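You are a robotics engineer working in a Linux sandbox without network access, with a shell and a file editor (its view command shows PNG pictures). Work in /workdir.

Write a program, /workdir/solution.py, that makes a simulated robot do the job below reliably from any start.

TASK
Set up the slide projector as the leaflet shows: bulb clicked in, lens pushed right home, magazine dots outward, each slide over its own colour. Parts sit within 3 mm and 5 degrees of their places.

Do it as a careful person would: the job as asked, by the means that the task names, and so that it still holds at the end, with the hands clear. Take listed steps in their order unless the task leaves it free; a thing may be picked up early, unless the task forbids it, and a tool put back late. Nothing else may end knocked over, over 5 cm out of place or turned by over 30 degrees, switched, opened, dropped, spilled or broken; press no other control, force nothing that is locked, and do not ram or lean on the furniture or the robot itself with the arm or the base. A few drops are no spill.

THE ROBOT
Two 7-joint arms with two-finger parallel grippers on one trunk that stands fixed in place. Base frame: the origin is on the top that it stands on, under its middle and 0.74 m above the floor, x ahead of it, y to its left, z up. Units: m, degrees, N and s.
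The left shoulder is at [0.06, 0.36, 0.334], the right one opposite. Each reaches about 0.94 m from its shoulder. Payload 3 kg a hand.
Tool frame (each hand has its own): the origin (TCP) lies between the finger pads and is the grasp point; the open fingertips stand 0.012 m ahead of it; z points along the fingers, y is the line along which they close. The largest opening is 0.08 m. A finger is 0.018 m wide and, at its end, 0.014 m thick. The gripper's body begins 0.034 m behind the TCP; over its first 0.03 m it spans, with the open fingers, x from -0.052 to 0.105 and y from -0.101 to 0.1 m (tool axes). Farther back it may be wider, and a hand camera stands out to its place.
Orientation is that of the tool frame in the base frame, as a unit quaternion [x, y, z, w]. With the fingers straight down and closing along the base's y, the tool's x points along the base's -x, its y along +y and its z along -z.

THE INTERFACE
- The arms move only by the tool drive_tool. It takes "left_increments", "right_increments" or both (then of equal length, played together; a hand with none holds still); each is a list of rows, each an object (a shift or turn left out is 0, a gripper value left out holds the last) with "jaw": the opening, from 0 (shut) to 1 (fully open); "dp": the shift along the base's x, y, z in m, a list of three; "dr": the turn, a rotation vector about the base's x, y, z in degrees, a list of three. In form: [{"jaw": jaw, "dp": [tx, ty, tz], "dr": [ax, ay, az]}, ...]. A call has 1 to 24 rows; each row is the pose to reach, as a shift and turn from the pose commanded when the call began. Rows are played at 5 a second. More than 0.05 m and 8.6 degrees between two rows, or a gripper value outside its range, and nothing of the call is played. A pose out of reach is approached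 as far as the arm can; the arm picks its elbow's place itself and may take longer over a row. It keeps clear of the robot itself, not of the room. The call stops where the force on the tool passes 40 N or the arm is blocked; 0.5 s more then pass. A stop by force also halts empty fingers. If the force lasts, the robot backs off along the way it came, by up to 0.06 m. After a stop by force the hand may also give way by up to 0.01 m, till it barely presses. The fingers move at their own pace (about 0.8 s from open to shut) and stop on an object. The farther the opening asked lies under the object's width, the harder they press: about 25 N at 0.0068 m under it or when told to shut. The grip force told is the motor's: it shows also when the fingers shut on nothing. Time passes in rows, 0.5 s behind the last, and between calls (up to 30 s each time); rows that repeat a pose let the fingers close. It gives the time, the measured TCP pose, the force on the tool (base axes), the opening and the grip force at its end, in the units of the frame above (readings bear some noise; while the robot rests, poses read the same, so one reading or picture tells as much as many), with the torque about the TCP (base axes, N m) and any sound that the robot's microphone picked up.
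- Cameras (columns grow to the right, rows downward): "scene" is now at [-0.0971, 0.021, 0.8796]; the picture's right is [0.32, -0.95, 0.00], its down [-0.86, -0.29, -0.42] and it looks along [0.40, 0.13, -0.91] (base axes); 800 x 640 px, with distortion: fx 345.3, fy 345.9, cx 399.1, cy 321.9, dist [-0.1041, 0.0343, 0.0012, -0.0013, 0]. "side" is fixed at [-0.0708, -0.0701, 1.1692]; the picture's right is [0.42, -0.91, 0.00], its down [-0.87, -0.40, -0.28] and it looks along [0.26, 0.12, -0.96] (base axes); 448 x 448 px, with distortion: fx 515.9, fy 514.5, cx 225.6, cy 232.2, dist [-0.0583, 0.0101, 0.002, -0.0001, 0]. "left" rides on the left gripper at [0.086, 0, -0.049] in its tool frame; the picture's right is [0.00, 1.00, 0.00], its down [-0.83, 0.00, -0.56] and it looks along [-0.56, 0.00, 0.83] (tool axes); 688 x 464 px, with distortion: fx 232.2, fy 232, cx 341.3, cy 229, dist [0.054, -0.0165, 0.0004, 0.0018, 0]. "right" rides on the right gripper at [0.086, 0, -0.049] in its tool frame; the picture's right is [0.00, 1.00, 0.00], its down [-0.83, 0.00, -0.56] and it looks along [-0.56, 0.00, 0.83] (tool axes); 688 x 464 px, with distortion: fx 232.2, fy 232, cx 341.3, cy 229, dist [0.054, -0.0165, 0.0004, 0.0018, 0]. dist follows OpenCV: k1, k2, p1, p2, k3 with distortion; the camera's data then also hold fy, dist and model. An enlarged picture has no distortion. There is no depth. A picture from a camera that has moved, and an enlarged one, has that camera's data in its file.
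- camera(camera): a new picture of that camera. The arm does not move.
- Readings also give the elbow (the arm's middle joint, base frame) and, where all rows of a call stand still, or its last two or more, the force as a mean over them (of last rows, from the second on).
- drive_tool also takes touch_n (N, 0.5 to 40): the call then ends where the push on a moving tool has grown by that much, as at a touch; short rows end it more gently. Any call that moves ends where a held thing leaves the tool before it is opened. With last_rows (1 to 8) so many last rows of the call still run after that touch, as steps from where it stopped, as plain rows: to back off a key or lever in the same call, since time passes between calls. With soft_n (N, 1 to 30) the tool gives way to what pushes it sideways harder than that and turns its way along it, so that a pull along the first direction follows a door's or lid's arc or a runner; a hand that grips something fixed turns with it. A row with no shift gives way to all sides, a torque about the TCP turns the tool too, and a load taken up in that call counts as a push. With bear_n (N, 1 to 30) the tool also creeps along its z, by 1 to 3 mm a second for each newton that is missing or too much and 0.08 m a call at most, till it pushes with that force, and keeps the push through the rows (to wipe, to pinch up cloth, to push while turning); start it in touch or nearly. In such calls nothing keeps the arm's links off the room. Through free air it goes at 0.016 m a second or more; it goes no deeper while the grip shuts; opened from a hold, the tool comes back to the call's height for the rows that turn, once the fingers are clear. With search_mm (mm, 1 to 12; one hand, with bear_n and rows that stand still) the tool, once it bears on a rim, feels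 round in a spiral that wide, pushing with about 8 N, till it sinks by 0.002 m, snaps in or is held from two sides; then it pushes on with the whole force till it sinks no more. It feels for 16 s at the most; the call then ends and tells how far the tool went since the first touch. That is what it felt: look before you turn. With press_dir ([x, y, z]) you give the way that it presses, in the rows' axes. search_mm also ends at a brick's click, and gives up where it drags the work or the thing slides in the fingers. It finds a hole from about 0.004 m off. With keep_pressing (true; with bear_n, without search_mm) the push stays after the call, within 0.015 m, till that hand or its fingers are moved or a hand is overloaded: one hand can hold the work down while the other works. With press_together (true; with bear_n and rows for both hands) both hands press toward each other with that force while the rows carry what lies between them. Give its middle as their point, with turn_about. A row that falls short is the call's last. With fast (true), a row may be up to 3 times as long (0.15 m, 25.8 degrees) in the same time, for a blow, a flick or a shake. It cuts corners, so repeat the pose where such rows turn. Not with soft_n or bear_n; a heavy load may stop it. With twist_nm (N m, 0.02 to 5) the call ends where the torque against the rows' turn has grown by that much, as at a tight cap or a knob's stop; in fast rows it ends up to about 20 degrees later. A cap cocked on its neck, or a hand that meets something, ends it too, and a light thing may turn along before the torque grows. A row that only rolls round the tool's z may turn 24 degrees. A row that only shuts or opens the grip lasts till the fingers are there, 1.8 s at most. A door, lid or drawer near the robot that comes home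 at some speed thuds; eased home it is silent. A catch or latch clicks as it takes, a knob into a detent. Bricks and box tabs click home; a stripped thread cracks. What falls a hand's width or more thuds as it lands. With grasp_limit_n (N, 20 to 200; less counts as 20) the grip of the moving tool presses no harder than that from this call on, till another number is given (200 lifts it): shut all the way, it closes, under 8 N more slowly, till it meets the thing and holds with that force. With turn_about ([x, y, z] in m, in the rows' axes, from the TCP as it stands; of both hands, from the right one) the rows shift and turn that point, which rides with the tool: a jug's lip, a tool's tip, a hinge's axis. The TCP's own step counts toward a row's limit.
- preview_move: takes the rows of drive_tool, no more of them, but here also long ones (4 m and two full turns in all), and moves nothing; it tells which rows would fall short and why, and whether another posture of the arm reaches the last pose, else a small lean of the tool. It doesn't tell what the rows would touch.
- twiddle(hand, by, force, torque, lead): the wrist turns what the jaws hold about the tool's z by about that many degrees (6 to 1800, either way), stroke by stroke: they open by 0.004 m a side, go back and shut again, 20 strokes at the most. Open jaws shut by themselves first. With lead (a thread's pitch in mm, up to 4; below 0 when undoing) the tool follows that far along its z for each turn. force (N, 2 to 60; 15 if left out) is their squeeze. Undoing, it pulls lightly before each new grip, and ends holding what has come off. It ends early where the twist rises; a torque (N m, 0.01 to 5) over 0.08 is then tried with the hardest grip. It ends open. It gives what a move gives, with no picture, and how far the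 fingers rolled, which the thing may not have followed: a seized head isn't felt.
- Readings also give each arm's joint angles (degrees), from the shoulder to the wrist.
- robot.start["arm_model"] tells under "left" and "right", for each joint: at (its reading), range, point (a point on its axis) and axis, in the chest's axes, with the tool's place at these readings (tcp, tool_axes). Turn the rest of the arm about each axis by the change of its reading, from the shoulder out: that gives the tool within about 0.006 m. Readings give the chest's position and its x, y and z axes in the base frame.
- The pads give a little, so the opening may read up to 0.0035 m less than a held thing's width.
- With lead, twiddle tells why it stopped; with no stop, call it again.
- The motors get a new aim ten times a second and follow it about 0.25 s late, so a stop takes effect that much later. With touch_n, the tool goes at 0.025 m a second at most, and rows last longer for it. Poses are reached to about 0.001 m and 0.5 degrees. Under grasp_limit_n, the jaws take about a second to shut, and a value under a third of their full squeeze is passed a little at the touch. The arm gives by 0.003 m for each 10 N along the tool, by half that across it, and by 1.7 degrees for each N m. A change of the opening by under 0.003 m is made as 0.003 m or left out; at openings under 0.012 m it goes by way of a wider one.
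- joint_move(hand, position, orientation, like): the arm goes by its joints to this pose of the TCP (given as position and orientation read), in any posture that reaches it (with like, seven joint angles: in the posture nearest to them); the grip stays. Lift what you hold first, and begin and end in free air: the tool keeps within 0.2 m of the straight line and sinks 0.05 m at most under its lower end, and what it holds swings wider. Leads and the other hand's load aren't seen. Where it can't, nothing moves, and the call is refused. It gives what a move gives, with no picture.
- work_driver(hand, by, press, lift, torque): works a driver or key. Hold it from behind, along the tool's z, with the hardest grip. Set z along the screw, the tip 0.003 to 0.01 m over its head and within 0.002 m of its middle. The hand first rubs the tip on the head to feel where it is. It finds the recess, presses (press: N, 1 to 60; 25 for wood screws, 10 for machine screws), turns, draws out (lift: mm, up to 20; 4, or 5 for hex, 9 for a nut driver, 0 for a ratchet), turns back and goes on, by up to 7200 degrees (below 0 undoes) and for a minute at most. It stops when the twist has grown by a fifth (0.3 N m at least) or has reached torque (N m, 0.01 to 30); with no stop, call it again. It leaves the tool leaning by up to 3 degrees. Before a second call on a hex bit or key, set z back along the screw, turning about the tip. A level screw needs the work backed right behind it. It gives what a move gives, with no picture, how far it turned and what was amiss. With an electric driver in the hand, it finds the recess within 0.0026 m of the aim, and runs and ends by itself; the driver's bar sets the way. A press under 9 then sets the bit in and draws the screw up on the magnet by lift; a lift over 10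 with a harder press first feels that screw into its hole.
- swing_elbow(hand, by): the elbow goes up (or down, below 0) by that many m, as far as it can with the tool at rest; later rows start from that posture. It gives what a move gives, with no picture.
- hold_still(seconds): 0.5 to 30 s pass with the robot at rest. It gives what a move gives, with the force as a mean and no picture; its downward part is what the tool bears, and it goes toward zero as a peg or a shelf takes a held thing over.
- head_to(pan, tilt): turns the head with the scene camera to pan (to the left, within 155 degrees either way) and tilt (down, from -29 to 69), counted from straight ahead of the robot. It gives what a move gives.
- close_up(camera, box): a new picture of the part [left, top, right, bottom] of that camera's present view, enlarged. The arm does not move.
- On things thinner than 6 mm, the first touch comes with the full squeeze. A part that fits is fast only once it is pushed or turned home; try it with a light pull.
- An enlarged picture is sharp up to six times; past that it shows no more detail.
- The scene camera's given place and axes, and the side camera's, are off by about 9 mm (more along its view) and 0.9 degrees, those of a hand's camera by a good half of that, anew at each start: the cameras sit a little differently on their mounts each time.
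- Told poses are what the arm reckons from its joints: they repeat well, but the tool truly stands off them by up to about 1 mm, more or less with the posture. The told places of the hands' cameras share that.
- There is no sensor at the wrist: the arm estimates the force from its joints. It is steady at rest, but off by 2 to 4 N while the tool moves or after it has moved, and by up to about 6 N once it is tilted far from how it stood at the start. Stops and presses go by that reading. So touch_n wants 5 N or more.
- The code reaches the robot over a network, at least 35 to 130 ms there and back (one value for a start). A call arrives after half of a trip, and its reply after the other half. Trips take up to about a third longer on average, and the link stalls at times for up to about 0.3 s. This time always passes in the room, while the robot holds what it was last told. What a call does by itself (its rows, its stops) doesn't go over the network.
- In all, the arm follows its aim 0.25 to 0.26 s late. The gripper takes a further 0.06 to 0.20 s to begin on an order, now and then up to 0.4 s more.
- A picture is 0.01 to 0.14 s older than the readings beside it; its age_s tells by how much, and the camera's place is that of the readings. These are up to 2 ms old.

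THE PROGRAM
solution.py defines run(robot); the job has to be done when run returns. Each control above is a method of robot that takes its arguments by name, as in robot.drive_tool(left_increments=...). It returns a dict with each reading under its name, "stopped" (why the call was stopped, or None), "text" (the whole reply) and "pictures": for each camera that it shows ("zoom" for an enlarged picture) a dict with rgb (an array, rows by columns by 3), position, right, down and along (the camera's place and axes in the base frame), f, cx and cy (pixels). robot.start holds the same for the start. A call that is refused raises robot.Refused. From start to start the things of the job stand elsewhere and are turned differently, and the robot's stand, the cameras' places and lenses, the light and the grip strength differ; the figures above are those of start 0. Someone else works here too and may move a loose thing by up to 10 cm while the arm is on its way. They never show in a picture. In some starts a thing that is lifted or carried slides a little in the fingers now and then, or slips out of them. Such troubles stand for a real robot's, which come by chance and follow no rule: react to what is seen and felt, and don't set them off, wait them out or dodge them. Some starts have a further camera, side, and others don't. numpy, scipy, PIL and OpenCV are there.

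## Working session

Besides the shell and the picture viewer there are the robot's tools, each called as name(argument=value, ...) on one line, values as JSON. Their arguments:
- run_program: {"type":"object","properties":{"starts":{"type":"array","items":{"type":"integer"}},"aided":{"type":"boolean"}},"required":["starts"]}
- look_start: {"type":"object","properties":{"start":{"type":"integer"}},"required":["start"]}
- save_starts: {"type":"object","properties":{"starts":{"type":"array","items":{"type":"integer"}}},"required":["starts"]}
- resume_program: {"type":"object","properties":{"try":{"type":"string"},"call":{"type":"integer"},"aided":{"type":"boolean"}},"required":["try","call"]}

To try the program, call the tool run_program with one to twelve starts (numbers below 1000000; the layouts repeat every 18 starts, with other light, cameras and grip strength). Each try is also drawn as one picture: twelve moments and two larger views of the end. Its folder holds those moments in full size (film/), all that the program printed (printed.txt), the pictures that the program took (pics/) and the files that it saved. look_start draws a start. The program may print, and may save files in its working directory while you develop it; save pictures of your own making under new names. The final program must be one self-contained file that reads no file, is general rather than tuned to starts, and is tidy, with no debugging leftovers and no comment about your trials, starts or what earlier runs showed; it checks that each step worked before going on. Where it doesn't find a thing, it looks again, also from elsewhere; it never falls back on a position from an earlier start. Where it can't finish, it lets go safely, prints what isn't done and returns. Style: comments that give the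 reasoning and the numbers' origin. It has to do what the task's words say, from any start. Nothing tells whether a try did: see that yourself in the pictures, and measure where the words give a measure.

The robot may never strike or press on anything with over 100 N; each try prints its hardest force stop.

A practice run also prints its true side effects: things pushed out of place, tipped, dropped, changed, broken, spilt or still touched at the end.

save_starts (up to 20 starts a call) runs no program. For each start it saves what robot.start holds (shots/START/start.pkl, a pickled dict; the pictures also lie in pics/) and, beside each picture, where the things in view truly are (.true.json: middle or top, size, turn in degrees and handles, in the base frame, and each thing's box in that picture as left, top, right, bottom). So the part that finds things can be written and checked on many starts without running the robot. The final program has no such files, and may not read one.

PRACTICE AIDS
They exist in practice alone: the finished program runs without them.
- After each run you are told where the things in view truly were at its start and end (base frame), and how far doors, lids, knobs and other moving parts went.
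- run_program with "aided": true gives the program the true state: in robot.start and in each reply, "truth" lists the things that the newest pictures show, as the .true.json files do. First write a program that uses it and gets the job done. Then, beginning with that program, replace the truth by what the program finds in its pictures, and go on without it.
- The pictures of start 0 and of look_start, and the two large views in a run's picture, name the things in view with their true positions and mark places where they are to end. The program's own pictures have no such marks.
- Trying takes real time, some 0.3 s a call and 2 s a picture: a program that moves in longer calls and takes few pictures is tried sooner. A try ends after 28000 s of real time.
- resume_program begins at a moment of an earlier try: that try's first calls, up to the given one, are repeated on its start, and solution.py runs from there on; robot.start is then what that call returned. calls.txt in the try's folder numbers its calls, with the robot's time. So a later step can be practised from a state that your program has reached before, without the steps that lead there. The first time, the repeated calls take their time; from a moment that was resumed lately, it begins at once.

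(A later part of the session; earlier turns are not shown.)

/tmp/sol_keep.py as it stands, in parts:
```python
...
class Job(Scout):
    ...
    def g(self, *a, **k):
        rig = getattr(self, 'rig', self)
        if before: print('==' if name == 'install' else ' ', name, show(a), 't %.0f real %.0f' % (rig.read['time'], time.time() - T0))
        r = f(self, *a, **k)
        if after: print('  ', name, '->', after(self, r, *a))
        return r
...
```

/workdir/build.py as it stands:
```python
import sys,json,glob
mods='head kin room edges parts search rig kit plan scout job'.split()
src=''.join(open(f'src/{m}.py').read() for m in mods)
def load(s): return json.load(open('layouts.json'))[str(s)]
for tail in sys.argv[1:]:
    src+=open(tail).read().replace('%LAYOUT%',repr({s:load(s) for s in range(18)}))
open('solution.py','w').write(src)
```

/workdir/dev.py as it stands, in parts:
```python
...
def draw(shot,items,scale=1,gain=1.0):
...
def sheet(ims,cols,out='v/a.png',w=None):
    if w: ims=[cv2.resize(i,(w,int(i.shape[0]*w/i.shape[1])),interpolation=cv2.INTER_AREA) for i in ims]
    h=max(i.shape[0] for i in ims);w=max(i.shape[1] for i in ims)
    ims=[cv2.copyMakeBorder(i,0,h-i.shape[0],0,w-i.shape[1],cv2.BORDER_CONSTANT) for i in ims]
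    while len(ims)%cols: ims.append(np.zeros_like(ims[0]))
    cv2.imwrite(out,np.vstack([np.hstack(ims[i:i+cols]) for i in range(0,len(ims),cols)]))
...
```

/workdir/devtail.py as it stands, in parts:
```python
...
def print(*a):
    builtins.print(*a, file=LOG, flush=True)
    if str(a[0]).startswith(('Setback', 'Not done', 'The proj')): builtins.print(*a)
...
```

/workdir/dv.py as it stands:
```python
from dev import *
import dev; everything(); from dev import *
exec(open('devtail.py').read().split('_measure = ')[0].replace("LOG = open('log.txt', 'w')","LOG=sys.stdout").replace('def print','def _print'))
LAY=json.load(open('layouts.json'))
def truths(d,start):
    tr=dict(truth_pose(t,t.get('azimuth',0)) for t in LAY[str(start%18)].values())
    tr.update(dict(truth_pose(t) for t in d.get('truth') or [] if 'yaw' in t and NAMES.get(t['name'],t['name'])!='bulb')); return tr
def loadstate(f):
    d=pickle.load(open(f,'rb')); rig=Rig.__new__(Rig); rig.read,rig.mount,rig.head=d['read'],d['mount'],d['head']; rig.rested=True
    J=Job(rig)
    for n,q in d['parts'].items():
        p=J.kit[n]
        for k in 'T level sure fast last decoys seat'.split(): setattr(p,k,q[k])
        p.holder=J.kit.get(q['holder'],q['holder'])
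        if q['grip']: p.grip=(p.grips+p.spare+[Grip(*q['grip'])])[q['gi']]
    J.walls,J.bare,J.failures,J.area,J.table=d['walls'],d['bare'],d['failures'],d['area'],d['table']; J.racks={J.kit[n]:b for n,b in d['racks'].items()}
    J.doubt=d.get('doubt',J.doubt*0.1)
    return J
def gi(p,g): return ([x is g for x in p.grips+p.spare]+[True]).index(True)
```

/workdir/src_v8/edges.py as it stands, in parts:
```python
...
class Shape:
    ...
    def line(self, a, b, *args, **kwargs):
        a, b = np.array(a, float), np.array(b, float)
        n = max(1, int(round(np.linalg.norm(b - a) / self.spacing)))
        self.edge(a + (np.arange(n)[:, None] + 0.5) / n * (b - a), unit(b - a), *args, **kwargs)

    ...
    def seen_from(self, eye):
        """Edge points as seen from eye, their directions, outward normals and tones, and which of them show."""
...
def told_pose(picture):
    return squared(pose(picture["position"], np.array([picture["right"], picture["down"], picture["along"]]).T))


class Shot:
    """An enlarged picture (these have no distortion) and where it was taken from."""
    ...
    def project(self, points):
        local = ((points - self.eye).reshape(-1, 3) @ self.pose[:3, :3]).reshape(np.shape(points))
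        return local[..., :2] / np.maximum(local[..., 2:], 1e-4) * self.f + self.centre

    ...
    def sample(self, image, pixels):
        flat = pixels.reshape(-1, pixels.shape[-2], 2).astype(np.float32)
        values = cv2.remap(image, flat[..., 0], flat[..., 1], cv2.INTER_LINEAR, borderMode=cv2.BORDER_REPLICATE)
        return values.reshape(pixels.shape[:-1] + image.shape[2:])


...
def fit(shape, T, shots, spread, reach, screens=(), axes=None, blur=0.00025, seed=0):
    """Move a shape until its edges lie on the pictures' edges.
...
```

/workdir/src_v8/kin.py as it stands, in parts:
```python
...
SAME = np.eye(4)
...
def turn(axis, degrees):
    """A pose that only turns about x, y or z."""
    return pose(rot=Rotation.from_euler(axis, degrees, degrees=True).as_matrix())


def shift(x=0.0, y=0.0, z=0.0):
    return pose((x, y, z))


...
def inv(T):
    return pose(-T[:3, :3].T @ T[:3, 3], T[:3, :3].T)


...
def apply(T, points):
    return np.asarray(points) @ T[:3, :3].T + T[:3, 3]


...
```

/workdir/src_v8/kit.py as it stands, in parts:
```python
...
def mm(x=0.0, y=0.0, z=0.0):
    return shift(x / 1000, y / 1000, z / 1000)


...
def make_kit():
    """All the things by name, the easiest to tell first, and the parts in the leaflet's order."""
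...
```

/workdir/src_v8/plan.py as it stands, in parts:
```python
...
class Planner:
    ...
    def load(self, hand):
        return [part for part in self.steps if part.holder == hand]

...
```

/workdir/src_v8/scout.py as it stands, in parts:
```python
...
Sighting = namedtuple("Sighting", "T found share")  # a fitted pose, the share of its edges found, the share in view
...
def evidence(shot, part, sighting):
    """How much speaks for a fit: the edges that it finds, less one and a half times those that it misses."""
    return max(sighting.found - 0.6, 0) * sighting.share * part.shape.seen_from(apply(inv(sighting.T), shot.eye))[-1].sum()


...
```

View /workdir/v/a.png

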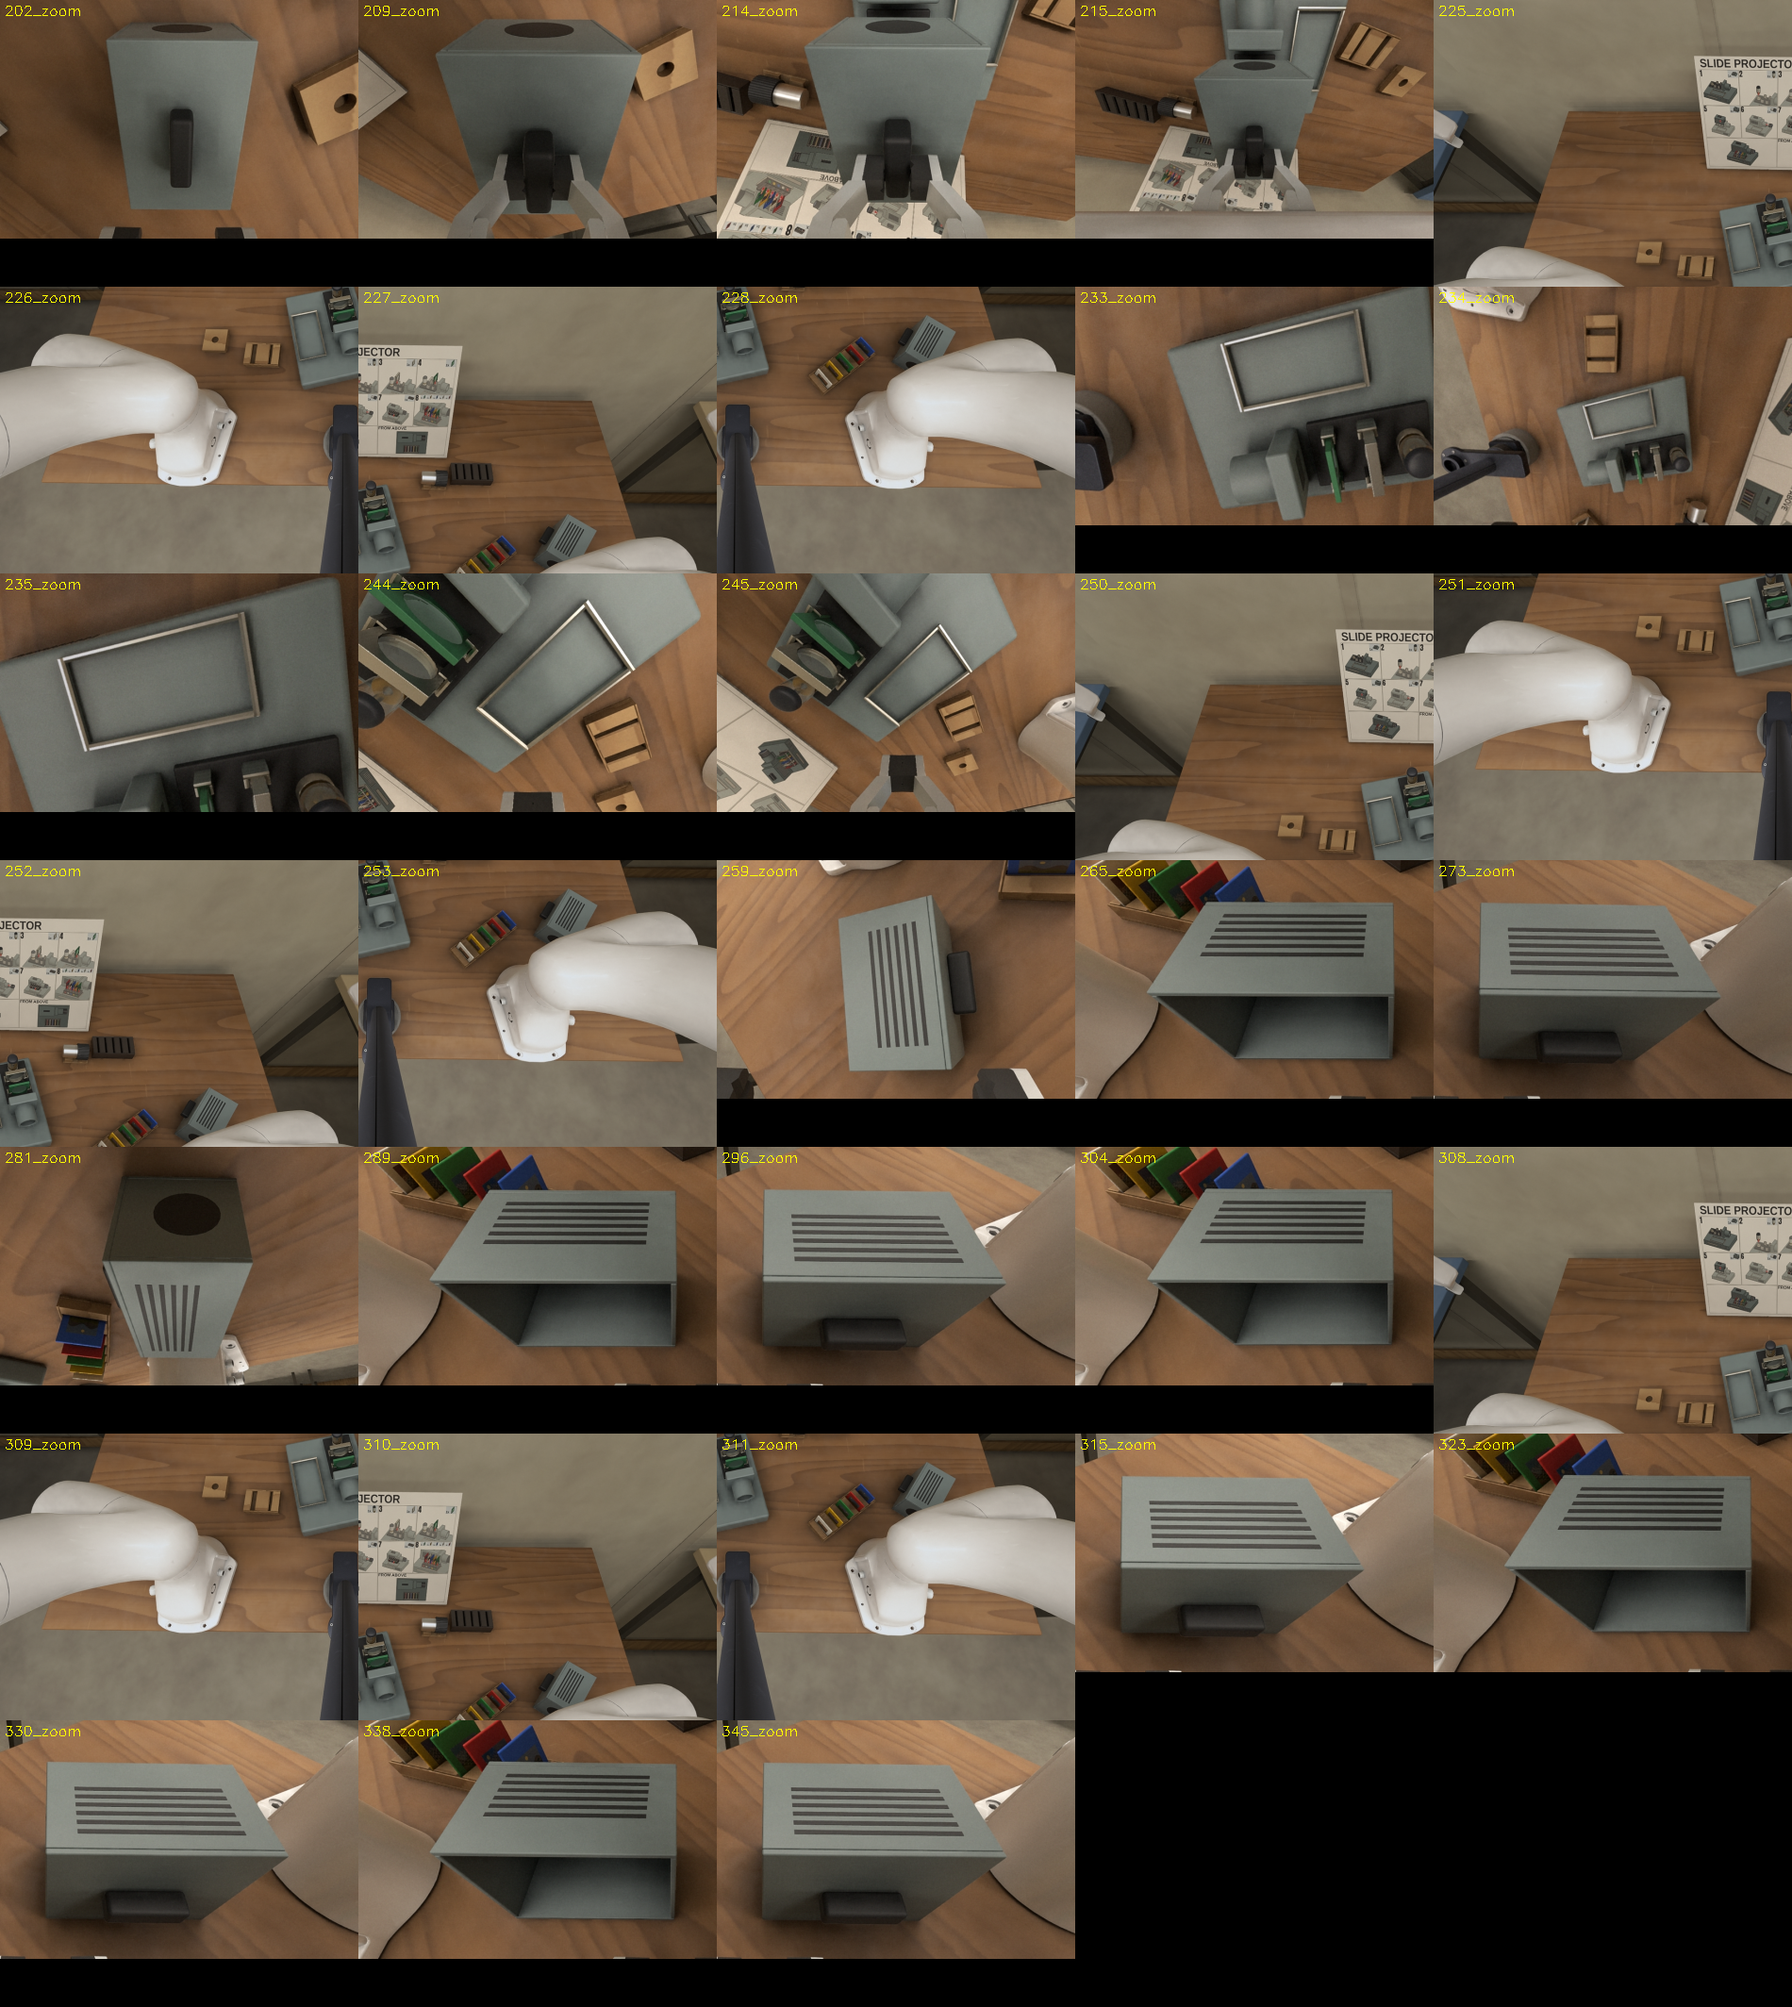

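```bash
cd /workdir && cat mkres.py; cat mkdrop.sh; sed -n 80,140p devtail.py | cut -c1-260; cat dropper.py | head -50
```

```text
# usage: mkres.py runs/046_start246 [state] ["['condenser']"]
import sys,glob,base64,zlib,os,pickle
d=sys.argv[1]; f=sorted(glob.glob(d+'/s*.pkl'))[-1] if len(sys.argv)<3 or sys.argv[2]=='-' else d+'/'+sys.argv[2]
only=sys.argv[3] if len(sys.argv)>3 else '[]'
st=pickle.load(open(f,'rb')); t=st['read']['time']
calls=[l.split() for l in open(d+'/calls.txt') if l[0].isdigit()]
n=max(int(c[0]) for c in calls if float(c[1])<=t+0.051)
print(f,'time',t,'call',n)
open('/tmp/res_now.py','w').write('''
import base64, zlib
STATE = %r
def run(robot):
    d = pickle.loads(zlib.decompress(base64.b64decode(STATE)))
    start = dict(robot.hold_still(seconds=0.5)); start['pictures'] = {c: robot.camera(camera=c)['pictures'][c] for c in ('left', 'right', 'scene')}
    robot.start = start
    rig = Rig(robot); rig.mount, rig.head, rig.head_aligned = d['mount'], d['head'], True
    J = Job(rig)
    for n, q in d['parts'].items():
        p = J.kit[n]
        for k in 'T level sure fast last decoys seat'.split(): setattr(p, k, q[k])
        p.holder = J.kit.get(q['holder'], q['holder'])
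        if q['grip']: p.grip = Grip(*q['grip'])
        if p.holder is None and not p.level: p.sure = False
    J.walls, J.bare, J.area, J.table = d['walls'], d['bare'], d['area'], d['table']; J.racks = {J.kit[n]: b for n, b in d['racks'].items()}
    only = %s
    if only: J.todo = lambda: [p for p in Job.todo(J) if p.name in only]
    J.run()
''' % (base64.b64encode(zlib.compress(open(f,'rb').read())).decode(), only))
os.system('python3 build.py devtail.py /tmp/res_now.py')
#!/bin/bash
# usage: mkdrop.sh "{'cover':2}" "['cover']"
sed "s/%DROPS%/$1/; s/%ONLY%/$2/" dropper.py > /tmp/dropper_now.py && python3 build.py devtail.py /tmp/dropper_now.py
def trace(cls, name, before=True, after=None):
    f = getattr(cls, name)
    def g(self, *a, **k):
        rig = getattr(self, 'rig', self)
        if before: print('==' if name == 'install' else ' ', name, show(a), 't %.0f real %.0f' % (rig.read['time'], time.time() - T0))
        r = f(self, *a, **k)
        if after: print('  ', name, '->', after(self, r, *a))
        return r
    setattr(cls, name, g)
def surveyed(self, r):
    tr = dict(truth_pose(t) for t in self.rig.read.get('truth', []) if 'yaw' in t)
    return '; '.join('%s %s%s' % (p.name, (self.where(p)[:3, 3] * 1000).round().astype(int), ' d%.0f' % (1000 * apart(self.where(p), tr[p.name])[0]) if p.name in tr else '') for p in self.known() if p.holder is None)
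LAST = [None]
def keep(self, r):
    s = r; name = 'o%03d' % COUNT[0]
    pickle.dump(dict(jpg=cv2.imencode('.jpg', s.rgb, [1, 96])[1], f=s.f, centre=s.centre, pose=s.pose, boxes=s.boxes, balls=s.balls, balance=s.balance, truth=self.read.get('truth')), open(name + '.pkl', 'wb'))
    cv2.imwrite(name + '.jpg', np.ascontiguousarray(s.rgb[..., ::-1]))
    return self.head_aligned
for n in 'install put_in set_down hand_over clear_way drag recover inspect look_out show_side edge_out'.split(): trace(Job, n)
trace(Job, 'survey', True, surveyed)
trace(Rig, 'overview', False, keep)
for n in 'plan_pick read_dots'.split(): trace(Job, n, False, lambda s, r, *a: show(a[:1]) + ' ' + show(r))
trace(Rig, 'calibrate', False, lambda s, r, h: '%s %s %s' % (h, r, (s.mount[h][:3, 3] * 1000).round(1)))
trace(Job, 'grasp', False, lambda s, r, h, *a: 'width %.1f' % (s.rig.width(h) * 1000))
trace(Job, 'push_home', False, lambda s, r, h, p, l, f: '%s off %s force %s' % (r, ((inv(s.where(p.home))[:3, :3] @ (s.rig.tool(h) - s.entry_poses(p, l, p.T)[-1])[:3, 3]) * 1000).round(1), s.rig.read[h + '_force']))
def dumpstate(job, name):
    def ref(h): return h.name if isinstance(h, Part) else h
    parts = {n: dict(T=p.T, holder=ref(p.holder), grip=tuple(p.grip) if p.grip else None, gi=([g is p.grip for g in p.grips + p.spare] + [True]).index(True), level=p.level, sure=p.sure, fast=p.fast, last=p.last, decoys=p.decoys, seat=p.seat) for n, p in job.ki
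    read = {k: v for k, v in job.rig.read.items() if k != 'pictures'}
    pickle.dump(dict(parts=parts, walls=job.walls, racks={p.name: b for p, b in job.racks.items()}, bare=job.bare, failures=job.failures, area=job.area, doubt=job.doubt, table=job.table, read=read, mount=job.rig.mount, head=job.rig.head), open(name, 'wb'))
JOB = [None]; _init = Job.__init__
def init(self, rig): _init(self, rig); JOB[0] = self
Job.__init__ = init
def sinit(self, *a):
    Exception.__init__(self, *a)
    if JOB[0]: dumpstate(JOB[0], 's%03d.pkl' % COUNT[0])
Setback.__init__ = sinit
_end = Job.end_shows
def end_shows(self, plate):
    pic = self.picture; box_ = []
    self.picture = lambda *a: box_.append(pic(*a)) or box_[-1]
    r = _end(self, plate); del self.picture
    shot, T = box_[0], self.where(plate)
    tips = apply(T, SIGNS * plate.boxes[0][1] * [0, 1, 1]); tip = tips[np.argmin(shot.project(tips)[:, 1])]
    beyond = unit(np.cross(shot.pose[:3, 0], tip - shot.eye)); along = np.arange(-0.005, 0.004, 0.0002)
    shown = shot.sample(shot.channels, shot.project(tip + along[:, None] * beyond)); d = np.linalg.norm((shown[4:] - shown[:-4]) * [0.4, 1, 1], axis=1); k = np.argmax(d > np.clip(0.55 * d.max(), 0.1, 0.2))
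    record(self, shot, plate, T, Sighting(T, 0, 0), None, None, None, 'end %s at %.1f max %.2f' % (r, 1000 * along[2 + k + np.argmax(d[k:k + 5])], d.max()))
    return r
Job.end_shows = end_shows


# ================================================================ development: drops things on purpose
DROPS = %DROPS%
ONLY = %ONLY%
RNG = np.random.default_rng()
_swing = Rig.swing
def swing(self, hand, goal):
    job = JOB[0]; load = job.load(hand)
    if load and DROPS.get(load[0].name, 0) > 0 and RNG.random() < 0.7:
        start = self.angles(hand)
        P = link_frames(hand, start + (goal - start) * np.linspace(0, 1, 200)[:, None])[:, 7]
        keep = [0]
        for i in range(1, 200):
            d, a = apart(P[keep[-1]], P[i])
            if d > 0.04 or a > 7: keep.append(i)
        ok = [k for k in range(2, len(keep) - 1) if (P[keep[k]][:2, 3] > job.area[0] + [0.15, 0.1]).all() and (P[keep[k]][:2, 3] < job.area[1] - [0.2, 0.1]).all()]
        if ok:
            k = ok[RNG.integers(len(ok))]
            DROPS[load[0].name] -= 1
            first = max(k - 3, 0)
            if first: _swing(self, hand, start + (goal - start) * keep[first] / 199)
            rows = self.rows(P[keep[first]], P[keep[first + 1:k + 3]])
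            for r in rows[k - first - 1:]: r['jaw'] = min(self.width(hand) / 0.08 + 0.25, 1)
            print('  DROP', load[0].name, (P[keep[k]][:3, 3] * 1000).round())
            self.do('drive_tool', **{hand + '_increments': rows})
            self.jaws(hand, 0)
            job.note(load[0], job.where(load[0]), hand)
            raise Setback('dropped on purpose')
    _swing(self, hand, goal)
Rig.swing = swing
_todo = Job.todo
Job.todo = lambda self: [p for p in _todo(self) if not ONLY or p.name in ONLY]
_surv = Job.survey
def surv(self):
    try: _surv(self)
    finally: print('   tilts', [(t['name'], round(t['tilt']), [round(c * 1000) for c in t['centre']]) for t in self.rig.read.get('truth', []) if NAMES.get(t['name'], t['name']) in DROPS and 'tilt' in t])
Job.survey = surv
```

```bash
cd /workdir && cat > t98.py <<'E'
from dv import *
from PIL import Image
kit,steps=make_kit(); m=kit['cover']
def ld(n):
    d=json.load(open(f'runs/078_start729/pics/{n}_zoom.json')); d['rgb']=np.array(Image.open(f'runs/078_start729/pics/{n}_zoom.png').convert('RGB'))
    return Shot(d,told_pose(d))
ims=[]
T0=shift(0.243,-0.467,0.04)@turn('z',143)@turn('x',90)@mm(z=-48)
for n in (259,265,273,281):
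    s=ld(n)
    best=max((fit(m.shape,T,[s],[0.008,0.008,0.006,2,2,4],0.015,seed=k) for T in (T0,shift(0.243,-0.467,0.04)@turn('z',143+180)@turn('x',90)@mm(z=-48)) for k in range(5)),key=lambda r:r[1])
    for tw in [SAME]+m.twins:
        r=Sighting(*max((fit(m.shape,best[0]@tw,[s],[0.002]*3+[2]*3,0.005,seed=k) for k in range(3)),key=lambda r:r[1]))
        print(n,r.T[:3,3],r.T[:3,2].round(2),'found %.2f share %.2f n %d ev %.1f'%(r.found,r.share,m.shape.seen_from(apply(inv(r.T),s.eye))[-1].sum(),evidence(s,m,r)))
        ims.append(draw(s,[(m.shape,r.T)]))
sheet(ims,4,w=440)
E
OMP_NUM_THREADS=1 python3 t98.py
```

```text
259 [ 0.208 -0.503  0.035] [ 0.6  0.8 -0. ] found 0.84 share 1.00 n 313 ev 76.2
259 [ 0.23  -0.473  0.076] [ 0.01 -0.01 -1.  ] found 0.51 share 1.00 n 497 ev 0.0
259 [ 0.255 -0.441  0.035] [-0.6 -0.8 -0. ] found 0.61 share 1.00 n 459 ev 4.2
259 [ 0.231 -0.473 -0.008] [ 0.   -0.01  1.  ] found 0.59 share 1.00 n 347 ev 0.0
265 [ 0.266 -0.437  0.039] [-0.6  -0.8  -0.01] found 0.77 share 1.00 n 355 ev 58.6
265 [ 0.244 -0.468  0.077] [ 0.01  0.02 -1.  ] found 0.58 share 1.00 n 536 ev 0.0
265 [ 0.22  -0.499  0.038] [0.6  0.8  0.01] found 0.64 share 1.00 n 536 ev 23.8
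265 [ 0.244 -0.466 -0.001] [-0.01 -0.02  1.  ] found 0.74 share 1.00 n 386 ev 54.7
273 [ 0.211 -0.513  0.037] [ 0.6   0.8  -0.01] found 0.84 share 1.00 n 354 ev 83.5
273 [ 0.233 -0.482  0.078] [ 0.01 -0.01 -1.  ] found 0.48 share 1.00 n 536 ev 0.0
273 [ 0.257 -0.45   0.037] [-0.6  -0.8   0.01] found 0.52 share 1.00 n 536 ev 0.0
273 [ 0.234 -0.482 -0.002] [-0.01  0.    1.  ] found 0.61 share 1.00 n 386 ev 2.3
281 [ 0.213 -0.503  0.032] [0.6 0.8 0. ] found 0.85 share 1.00 n 345 ev 85.0
281 [ 0.237 -0.474  0.073] [ 0.01 -0.01 -1.  ] found 0.56 share 1.00 n 514 ev 0.0
281 [ 0.26  -0.441  0.032] [-0.6 -0.8 -0. ] found 0.78 share 1.00 n 347 ev 62.5
281 [ 0.235 -0.471 -0.009] [-0.01  0.    1.  ] found 0.64 share 1.00 n 380 ev 16.8
```

View /workdir/v/a.png

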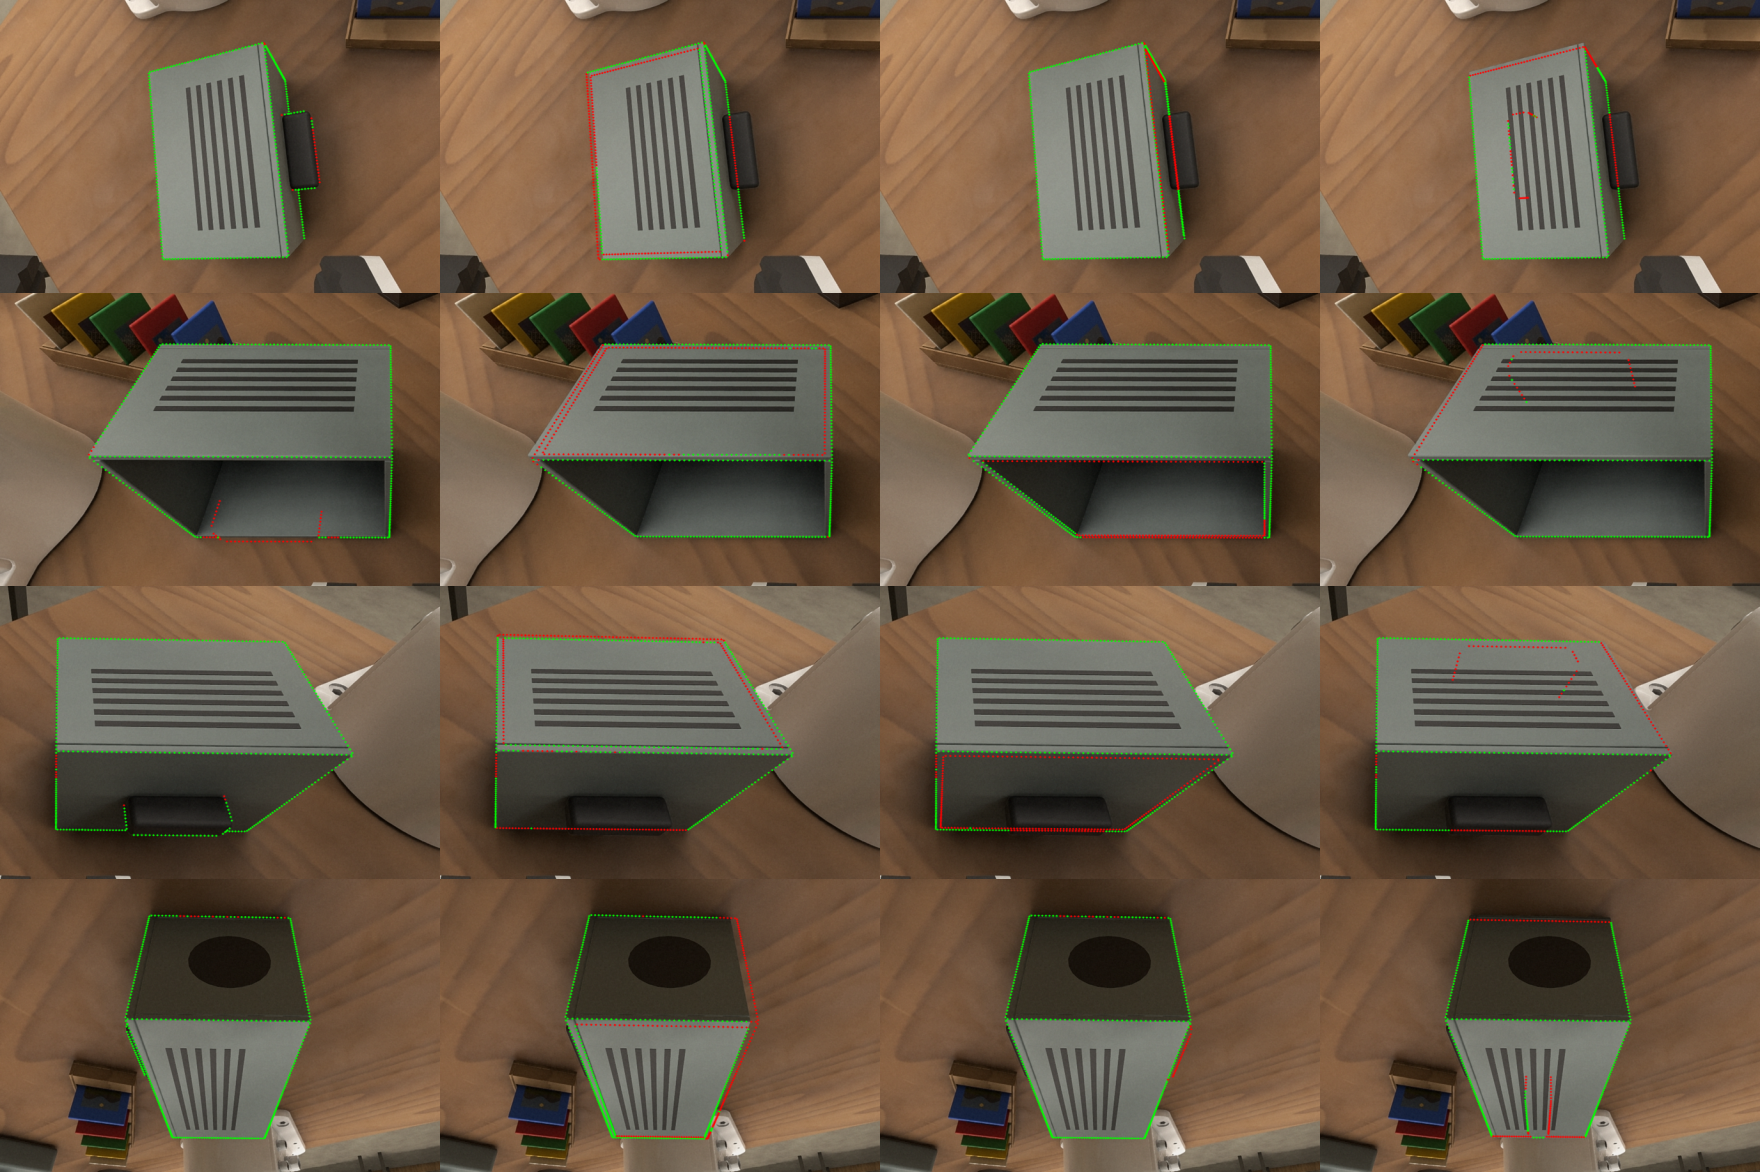

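```bash
cd /workdir && cat > t99.py <<'E'
exec(open('t98.py').read().split('for n in')[0])
def bestfit(s):
    T=shift(0.243,-0.467,0.04)@turn('z',143)@turn('x',90)@mm(z=-48)
    if T[0,2]<0: T=shift(0.243,-0.467,0.04)@turn('z',143+180)@turn('x',90)@mm(z=-48)
    return max((fit(m.shape,T,[s],[0.008,0.008,0.006,2,2,4],0.015,seed=k) for k in range(8)),key=lambda r:r[1])
def rect(s,T,o,u,v,U,V,k=6):
    a,b=np.meshgrid(np.arange(*U,1/k),np.arange(*V,1/k)); P=(np.array(o)+a[...,None]*np.array(u)+b[...,None]*np.array(v))/1000
    im=np.ascontiguousarray(s.sample(s.rgb,s.project(apply(T,P)))[...,::-1]); im=np.clip(im*1.6,0,255).astype(np.uint8)
    for x in range(-60,100,10):
        if U[0]<x<U[1]: cv2.line(im,(int((x-U[0])*k),0),(int((x-U[0])*k),8),(0,255,255)); cv2.putText(im,str(x),(int((x-U[0])*k)-8,20),0,0.35,(0,255,255))
        if V[0]<x<V[1]: cv2.line(im,(0,int((x-V[0])*k)),(8,int((x-V[0])*k)),(0,255,255)); cv2.putText(im,str(x),(10,int((x-V[0])*k)+4),0,0.35,(0,255,255))
    return im
def steps_(s,T,p0,d,rng):
    t=np.arange(*rng,0.05); P=(np.array(p0)+t[:,None]*np.array(d))/1000
    v=s.sample(s.channels,s.project(apply(T,P)))[:,0]; g=v[8:]-v[:-8]; t=t[4:-4]
    return [(round(t[i],1),round(float(g[i]),2)) for i in range(6,len(g)-6) if abs(g[i])>0.03 and abs(g[i])>=np.abs(g[i-6:i+7]).max()]
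for n in (259,265,281):
    s=ld(n); T,f,_=bestfit(s); print(n,f,T[:3,2],T[2,1]); sy=np.sign(T[2,1]); e=apply(inv(T),s.eye)
    if n!=281:
        print(' z',steps_(s,T,(0,40*sy,0),Z,(-5,85)))
        print(' x',steps_(s,T,(0,40*sy,43),X,(-68,68)))
    if n==259: ims.append(rect(s,T,(0,40*sy,0),X,Z,(-68,68),(-6,86)))
    if n==265:
        ims.append(rect(s,T,O,X,Y,(-68,68),(-46,46))); print(' y',steps_(s,T,(0,0,0),Y,(-46,46))); print(' x',steps_(s,T,(0,0,0),X,(-68,68)))
    if n==281:
        sx=np.sign(e[0]); ims.append(rect(s,T,(62*sx,0,0),Y,Z,(-68,68),(-6,86))); print(' z',steps_(s,T,(62*sx,0,0),Z,(-5,85))); print(' y',steps_(s,T,(62*sx,0,34),Y,(-45,45)))
sheet(ims,2)
E
OMP_NUM_THREADS=1 python3 t99.py; sed -n 1,118p src/edges.py
```

```text
259 0.8434734269835648 [ 0.603  0.798 -0.001] 0.999991964557715
 z [(np.float64(0.4), 0.1), (np.float64(26.0), -0.2), (np.float64(29.0), 0.21), (np.float64(32.9), -0.21), (np.float64(35.8), 0.21), (np.float64(40.0), -0.22), (np.float64(42.9), 0.21), (np.float64(47.0), -0.21), (np.float64(50.1), 0.21), (np.float64(54.2), -0.22), (np.float64(56.9), 0.21), (np.float64(61.2), -0.24), (np.float64(64.1), 0.22), (np.float64(73.9), -0.2), (np.float64(74.6), 0.2), (np.float64(77.9), -0.17), (np.float64(81.8), -0.07), (np.float64(83.3), -0.33), (np.float64(84.4), 0.14)]
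 x [(np.float64(-61.9), 0.19), (np.float64(-45.2), -0.12), (np.float64(45.3), 0.12), (np.float64(62.0), -0.1)]
265 0.6543112350167739 [0.597 0.802 0.004] 0.9999792820878097
 z [(np.float64(-4.1), -0.03), (np.float64(-2.5), 0.44), (np.float64(-0.7), 0.15), (np.float64(0.6), -0.03), (np.float64(26.1), -0.29), (np.float64(27.0), 0.03), (np.float64(29.1), 0.27), (np.float64(33.0), -0.29), (np.float64(36.5), 0.23), (np.float64(40.2), -0.27), (np.float64(43.4), 0.24), (np.float64(47.2), -0.26), (np.float64(50.3), 0.2), (np.float64(54.2), -0.23), (np.float64(57.7), 0.21), (np.float64(61.5), -0.21), (np.float64(64.7), 0.19), (np.float64(78.0), -0.1)]
 x [(np.float64(-61.6), 0.11), (np.float64(-45.0), -0.28), (np.float64(45.7), 0.24), (np.float64(62.0), -0.2)]
 y [(np.float64(-38.8), 0.06), (np.float64(-37.7), 0.08), (np.float64(29.4), -0.03), (np.float64(33.4), -0.03), (np.float64(37.1), 0.33), (np.float64(39.1), 0.13)]
 x [(np.float64(-62.2), 0.22), (np.float64(-59.7), 0.03), (np.float64(-58.9), -0.12), (np.float64(29.2), -0.04), (np.float64(31.2), -0.04), (np.float64(33.7), -0.11), (np.float64(59.1), 0.1)]
281 0.8472146209274528 [0.603 0.797 0.001] 0.9999814321503602
 z [(np.float64(0.1), -0.12), (np.float64(13.9), -0.25), (np.float64(18.6), 0.03), (np.float64(28.6), -0.04), (np.float64(43.7), 0.04), (np.float64(44.5), -0.03), (np.float64(51.8), 0.04), (np.float64(52.7), -0.03), (np.float64(54.0), 0.25), (np.float64(74.2), -0.07), (np.float64(75.0), 0.05), (np.float64(77.8), 0.07)]
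 y [(np.float64(-40.9), 0.03), (np.float64(-40.8), 0.03), (np.float64(-39.1), 0.08), (np.float64(-37.2), -0.07), (np.float64(-37.1), -0.07), (np.float64(-37.0), -0.07), (np.float64(-21.2), -0.13), (np.float64(-12.7), 0.03), (np.float64(19.4), 0.19), (np.float64(36.0), 0.03), (np.float64(40.1), 0.18)]


# ---------------------------------------------------------------- fitting a part's edges to pictures
class Shape:
    """A part as the camera sees it: points on its edges, and convex solids that hide what lies behind.

    Each point has the edge's direction, the normals of the two faces that meet there, a radius if the edge
    is rounded, and a tone. A rounded edge, and a cylinder's flank, show only as an outline. The tone says
    how the part differs from whatever lies beyond its outline (see Shot.channels); 0 stands for unknown.
    Its spots are points that show a colour from whichever side. All sizes are given in mm.
    """

    def __init__(self, spacing=2.0):
        self.spacing, self.rows, self.solids, self.spots, self.key = spacing, [], [], {}, None

    def paint(self, colour, *limits):
        """Spots all through a box; "not red" marks where the red has to end. The first box is what to look for."""
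        ranges = [np.linspace(a, b, min(int(abs(b - a) / 6) + 1, 5)) for a, b in zip(limits[::2], limits[1::2])]
        spots = np.array(list(itertools.product(*ranges))) / 1000
        self.spots[colour] = np.vstack([self.spots.get(colour, spots[:0]), spots])
        self.key = self.key or (colour, spots.mean(0))

    def edge(self, points, along, normal1, normal2, radius=0.0, tone=(0, 0, 0), outline=False, printed=False):
        points = np.atleast_2d(points) / 1000
        for side in (1, -1) if radius else (0,):
            columns = [along, normal1, normal2, tone, [radius / 1000, side, outline, printed]]
            self.rows.append(np.hstack([points] + [np.broadcast_to(c, (len(points), np.shape(c)[-1])) for c in columns]))

    def line(self, a, b, *args, **kwargs):
        a, b = np.array(a, float), np.array(b, float)
        n = max(1, int(round(np.linalg.norm(b - a) / self.spacing)))
        self.edge(a + (np.arange(n)[:, None] + 0.5) / n * (b - a), unit(b - a), *args, **kwargs)

    def solid(self, corners):
        planes = ConvexHull(np.array(corners, float) / 1000).equations
        self.solids.append(np.unique(planes.round(7), axis=0))

    def block(self, x0, x1, y0, y1, z0, z1, radius=0.0, edges=True, **kwargs):
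        low, high = np.minimum([x0, y0, z0], [x1, y1, z1]), np.maximum([x0, y0, z0], [x1, y1, z1])
        middle, half = (low + high) / 2, (high - low) / 2 - radius
        self.solid([middle + s * (half + radius * axis) for s in SIGNS for axis in np.eye(3)])
        for i, j, k in ((0, 1, 2), (1, 2, 0), (2, 0, 1)) if edges else ():
            for s in SIGNS[SIGNS[:, i] < 0]:
                n1, n2 = np.eye(3)[j] * s[j], np.eye(3)[k] * s[k]
                a = middle + s * half
                self.line(a, a + 2 * half * np.eye(3)[i], n1, n2, radius, **kwargs)

    def bar(self, section, start, end, axes, ends=True, **kwargs):
        """A convex section (a, b) drawn out from start to end; axes names the axes of a, b and the length."""
        A = np.eye(3)[["xyz".index(c) for c in axes]]
        section = np.array(section, float)
        self.solid([np.append(p, c) @ A for p in section for c in (start, end)])
        sides = np.roll(section, -1, 0) - section
        normals = unit(sides[:, ::-1] * [1, -1])
        normals *= np.sign((normals * (section - section.mean(0))).sum(1))[:, None]
        normals = np.column_stack([normals, np.zeros(len(section))]) @ A
        for i, p in enumerate(section):
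            self.line(np.append(p, start) @ A, np.append(p, end) @ A, normals[i - 1], normals[i], **kwargs)
            for c, way in ((start, np.sign(start - end)), (end, np.sign(end - start))) if ends else ():
                self.line(np.append(p, c) @ A, np.append(p + sides[i], c) @ A, normals[i], way * A[2], **kwargs)

    def ring(self, centre, axis, r, at, normal1, normal2, radius=0.0, **kwargs):
        """A circular edge about an axis; the normals are (outward, along the axis)."""
        u, v, w = np.roll(np.eye(3), -"xyz".index(axis) - 1, 0)
        angle = np.linspace(0, 2 * np.pi, max(8, int(2 * np.pi * r / self.spacing)), endpoint=False)[:, None]
        out = np.cos(angle) * u + np.sin(angle) * v
        n1, n2 = (unit(n[0] * out + n[1] * w) for n in (normal1, normal2))
        self.edge(centre + at * w + r * out, np.cross(w, out), n1, n2, radius, **kwargs)
        return centre + at * w + r * out

    def drum(self, centre, axis, r, start, end, rims=(True, True), flanks=True, hides=True, **kwargs):
        u, v, w = np.roll(np.eye(3), -"xyz".index(axis) - 1, 0)
        centre = np.array(centre, float)
        if hides:
            self.solid([centre + c * w + r * (np.cos(a) * u + np.sin(a) * v)
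                        for a in np.arange(16) * np.pi / 8 for c in (start, end)])
        if flanks:
            self.line(centre + start * w, centre + end * w, [0, 0, 0], [0, 0, 0], r, **kwargs)
        for shown, at, way in zip(rims, (start, end), (-1, 1)):
            if shown:
                self.ring(centre, axis, r, at, (1, 0), (0, way), **kwargs)

    def seen_from(self, eye):
        """Edge points as seen from eye, their directions, outward normals and tones, and which of them show."""
        rows = np.vstack(self.rows)
        points, along, n1, n2, tone = (rows[:, i:i + 3] for i in range(0, 15, 3))
        radius, side, outline, printed = rows[:, 15:].T
        view = eye - points
        across = view - (view * along).sum(1)[:, None] * along
        distance = np.maximum(np.linalg.norm(across, axis=1), 1e-6)
        across /= distance[:, None]
        lean = np.minimum(radius / distance, 1)[:, None]
        out = lean * across + np.sqrt(1 - lean ** 2) * side[:, None] * np.cross(along, across)
        front1, front2 = (n1 * view).sum(1) > 0, (n2 * view).sum(1) > 0
        rounded = radius > 0
        shows = np.where(rounded, ((out * n1).sum(1) >= 0) & ((out * n2).sum(1) >= 0),
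                         np.where(outline > 0, front1 != front2, front1 | front2))
        shows &= distance > 0.25 * np.linalg.norm(view, axis=1)  # an edge seen end-on tells nothing
        shows &= (printed == 0) | ((n1 * unit(view)).sum(1) > 0.3)  # nor does print on a face seen edge-on
        points = points + radius[:, None] * out
        shows[shows] = ~hidden(points[shows], eye, self.solids)
        tone = tone * (rounded | (front1 != front2))[:, None]
        return points, along, np.where(rounded[:, None], out, n1 + n2), tone, shows


def hidden(points, eye, solids, skin=0.0003):
    """Which points have a convex solid between them and the eye; a solid's skin doesn't hide."""
    out = np.zeros(len(points), bool)
    for planes in solids:
        here = points @ planes[:, :3].T + planes[:, 3] + skin
        there = planes[:, :3] @ eye + planes[:, 3] + skin
        with np.errstate(divide="ignore", invalid="ignore"):
            cross = here / (here - there)
        enter = np.where(here > 0, np.where(there > 0, 2, cross), 0).max(1)
        leave = np.where((there > 0) & (here <= 0), cross, 1).min(1)
        out |= enter < leave
    return out
```

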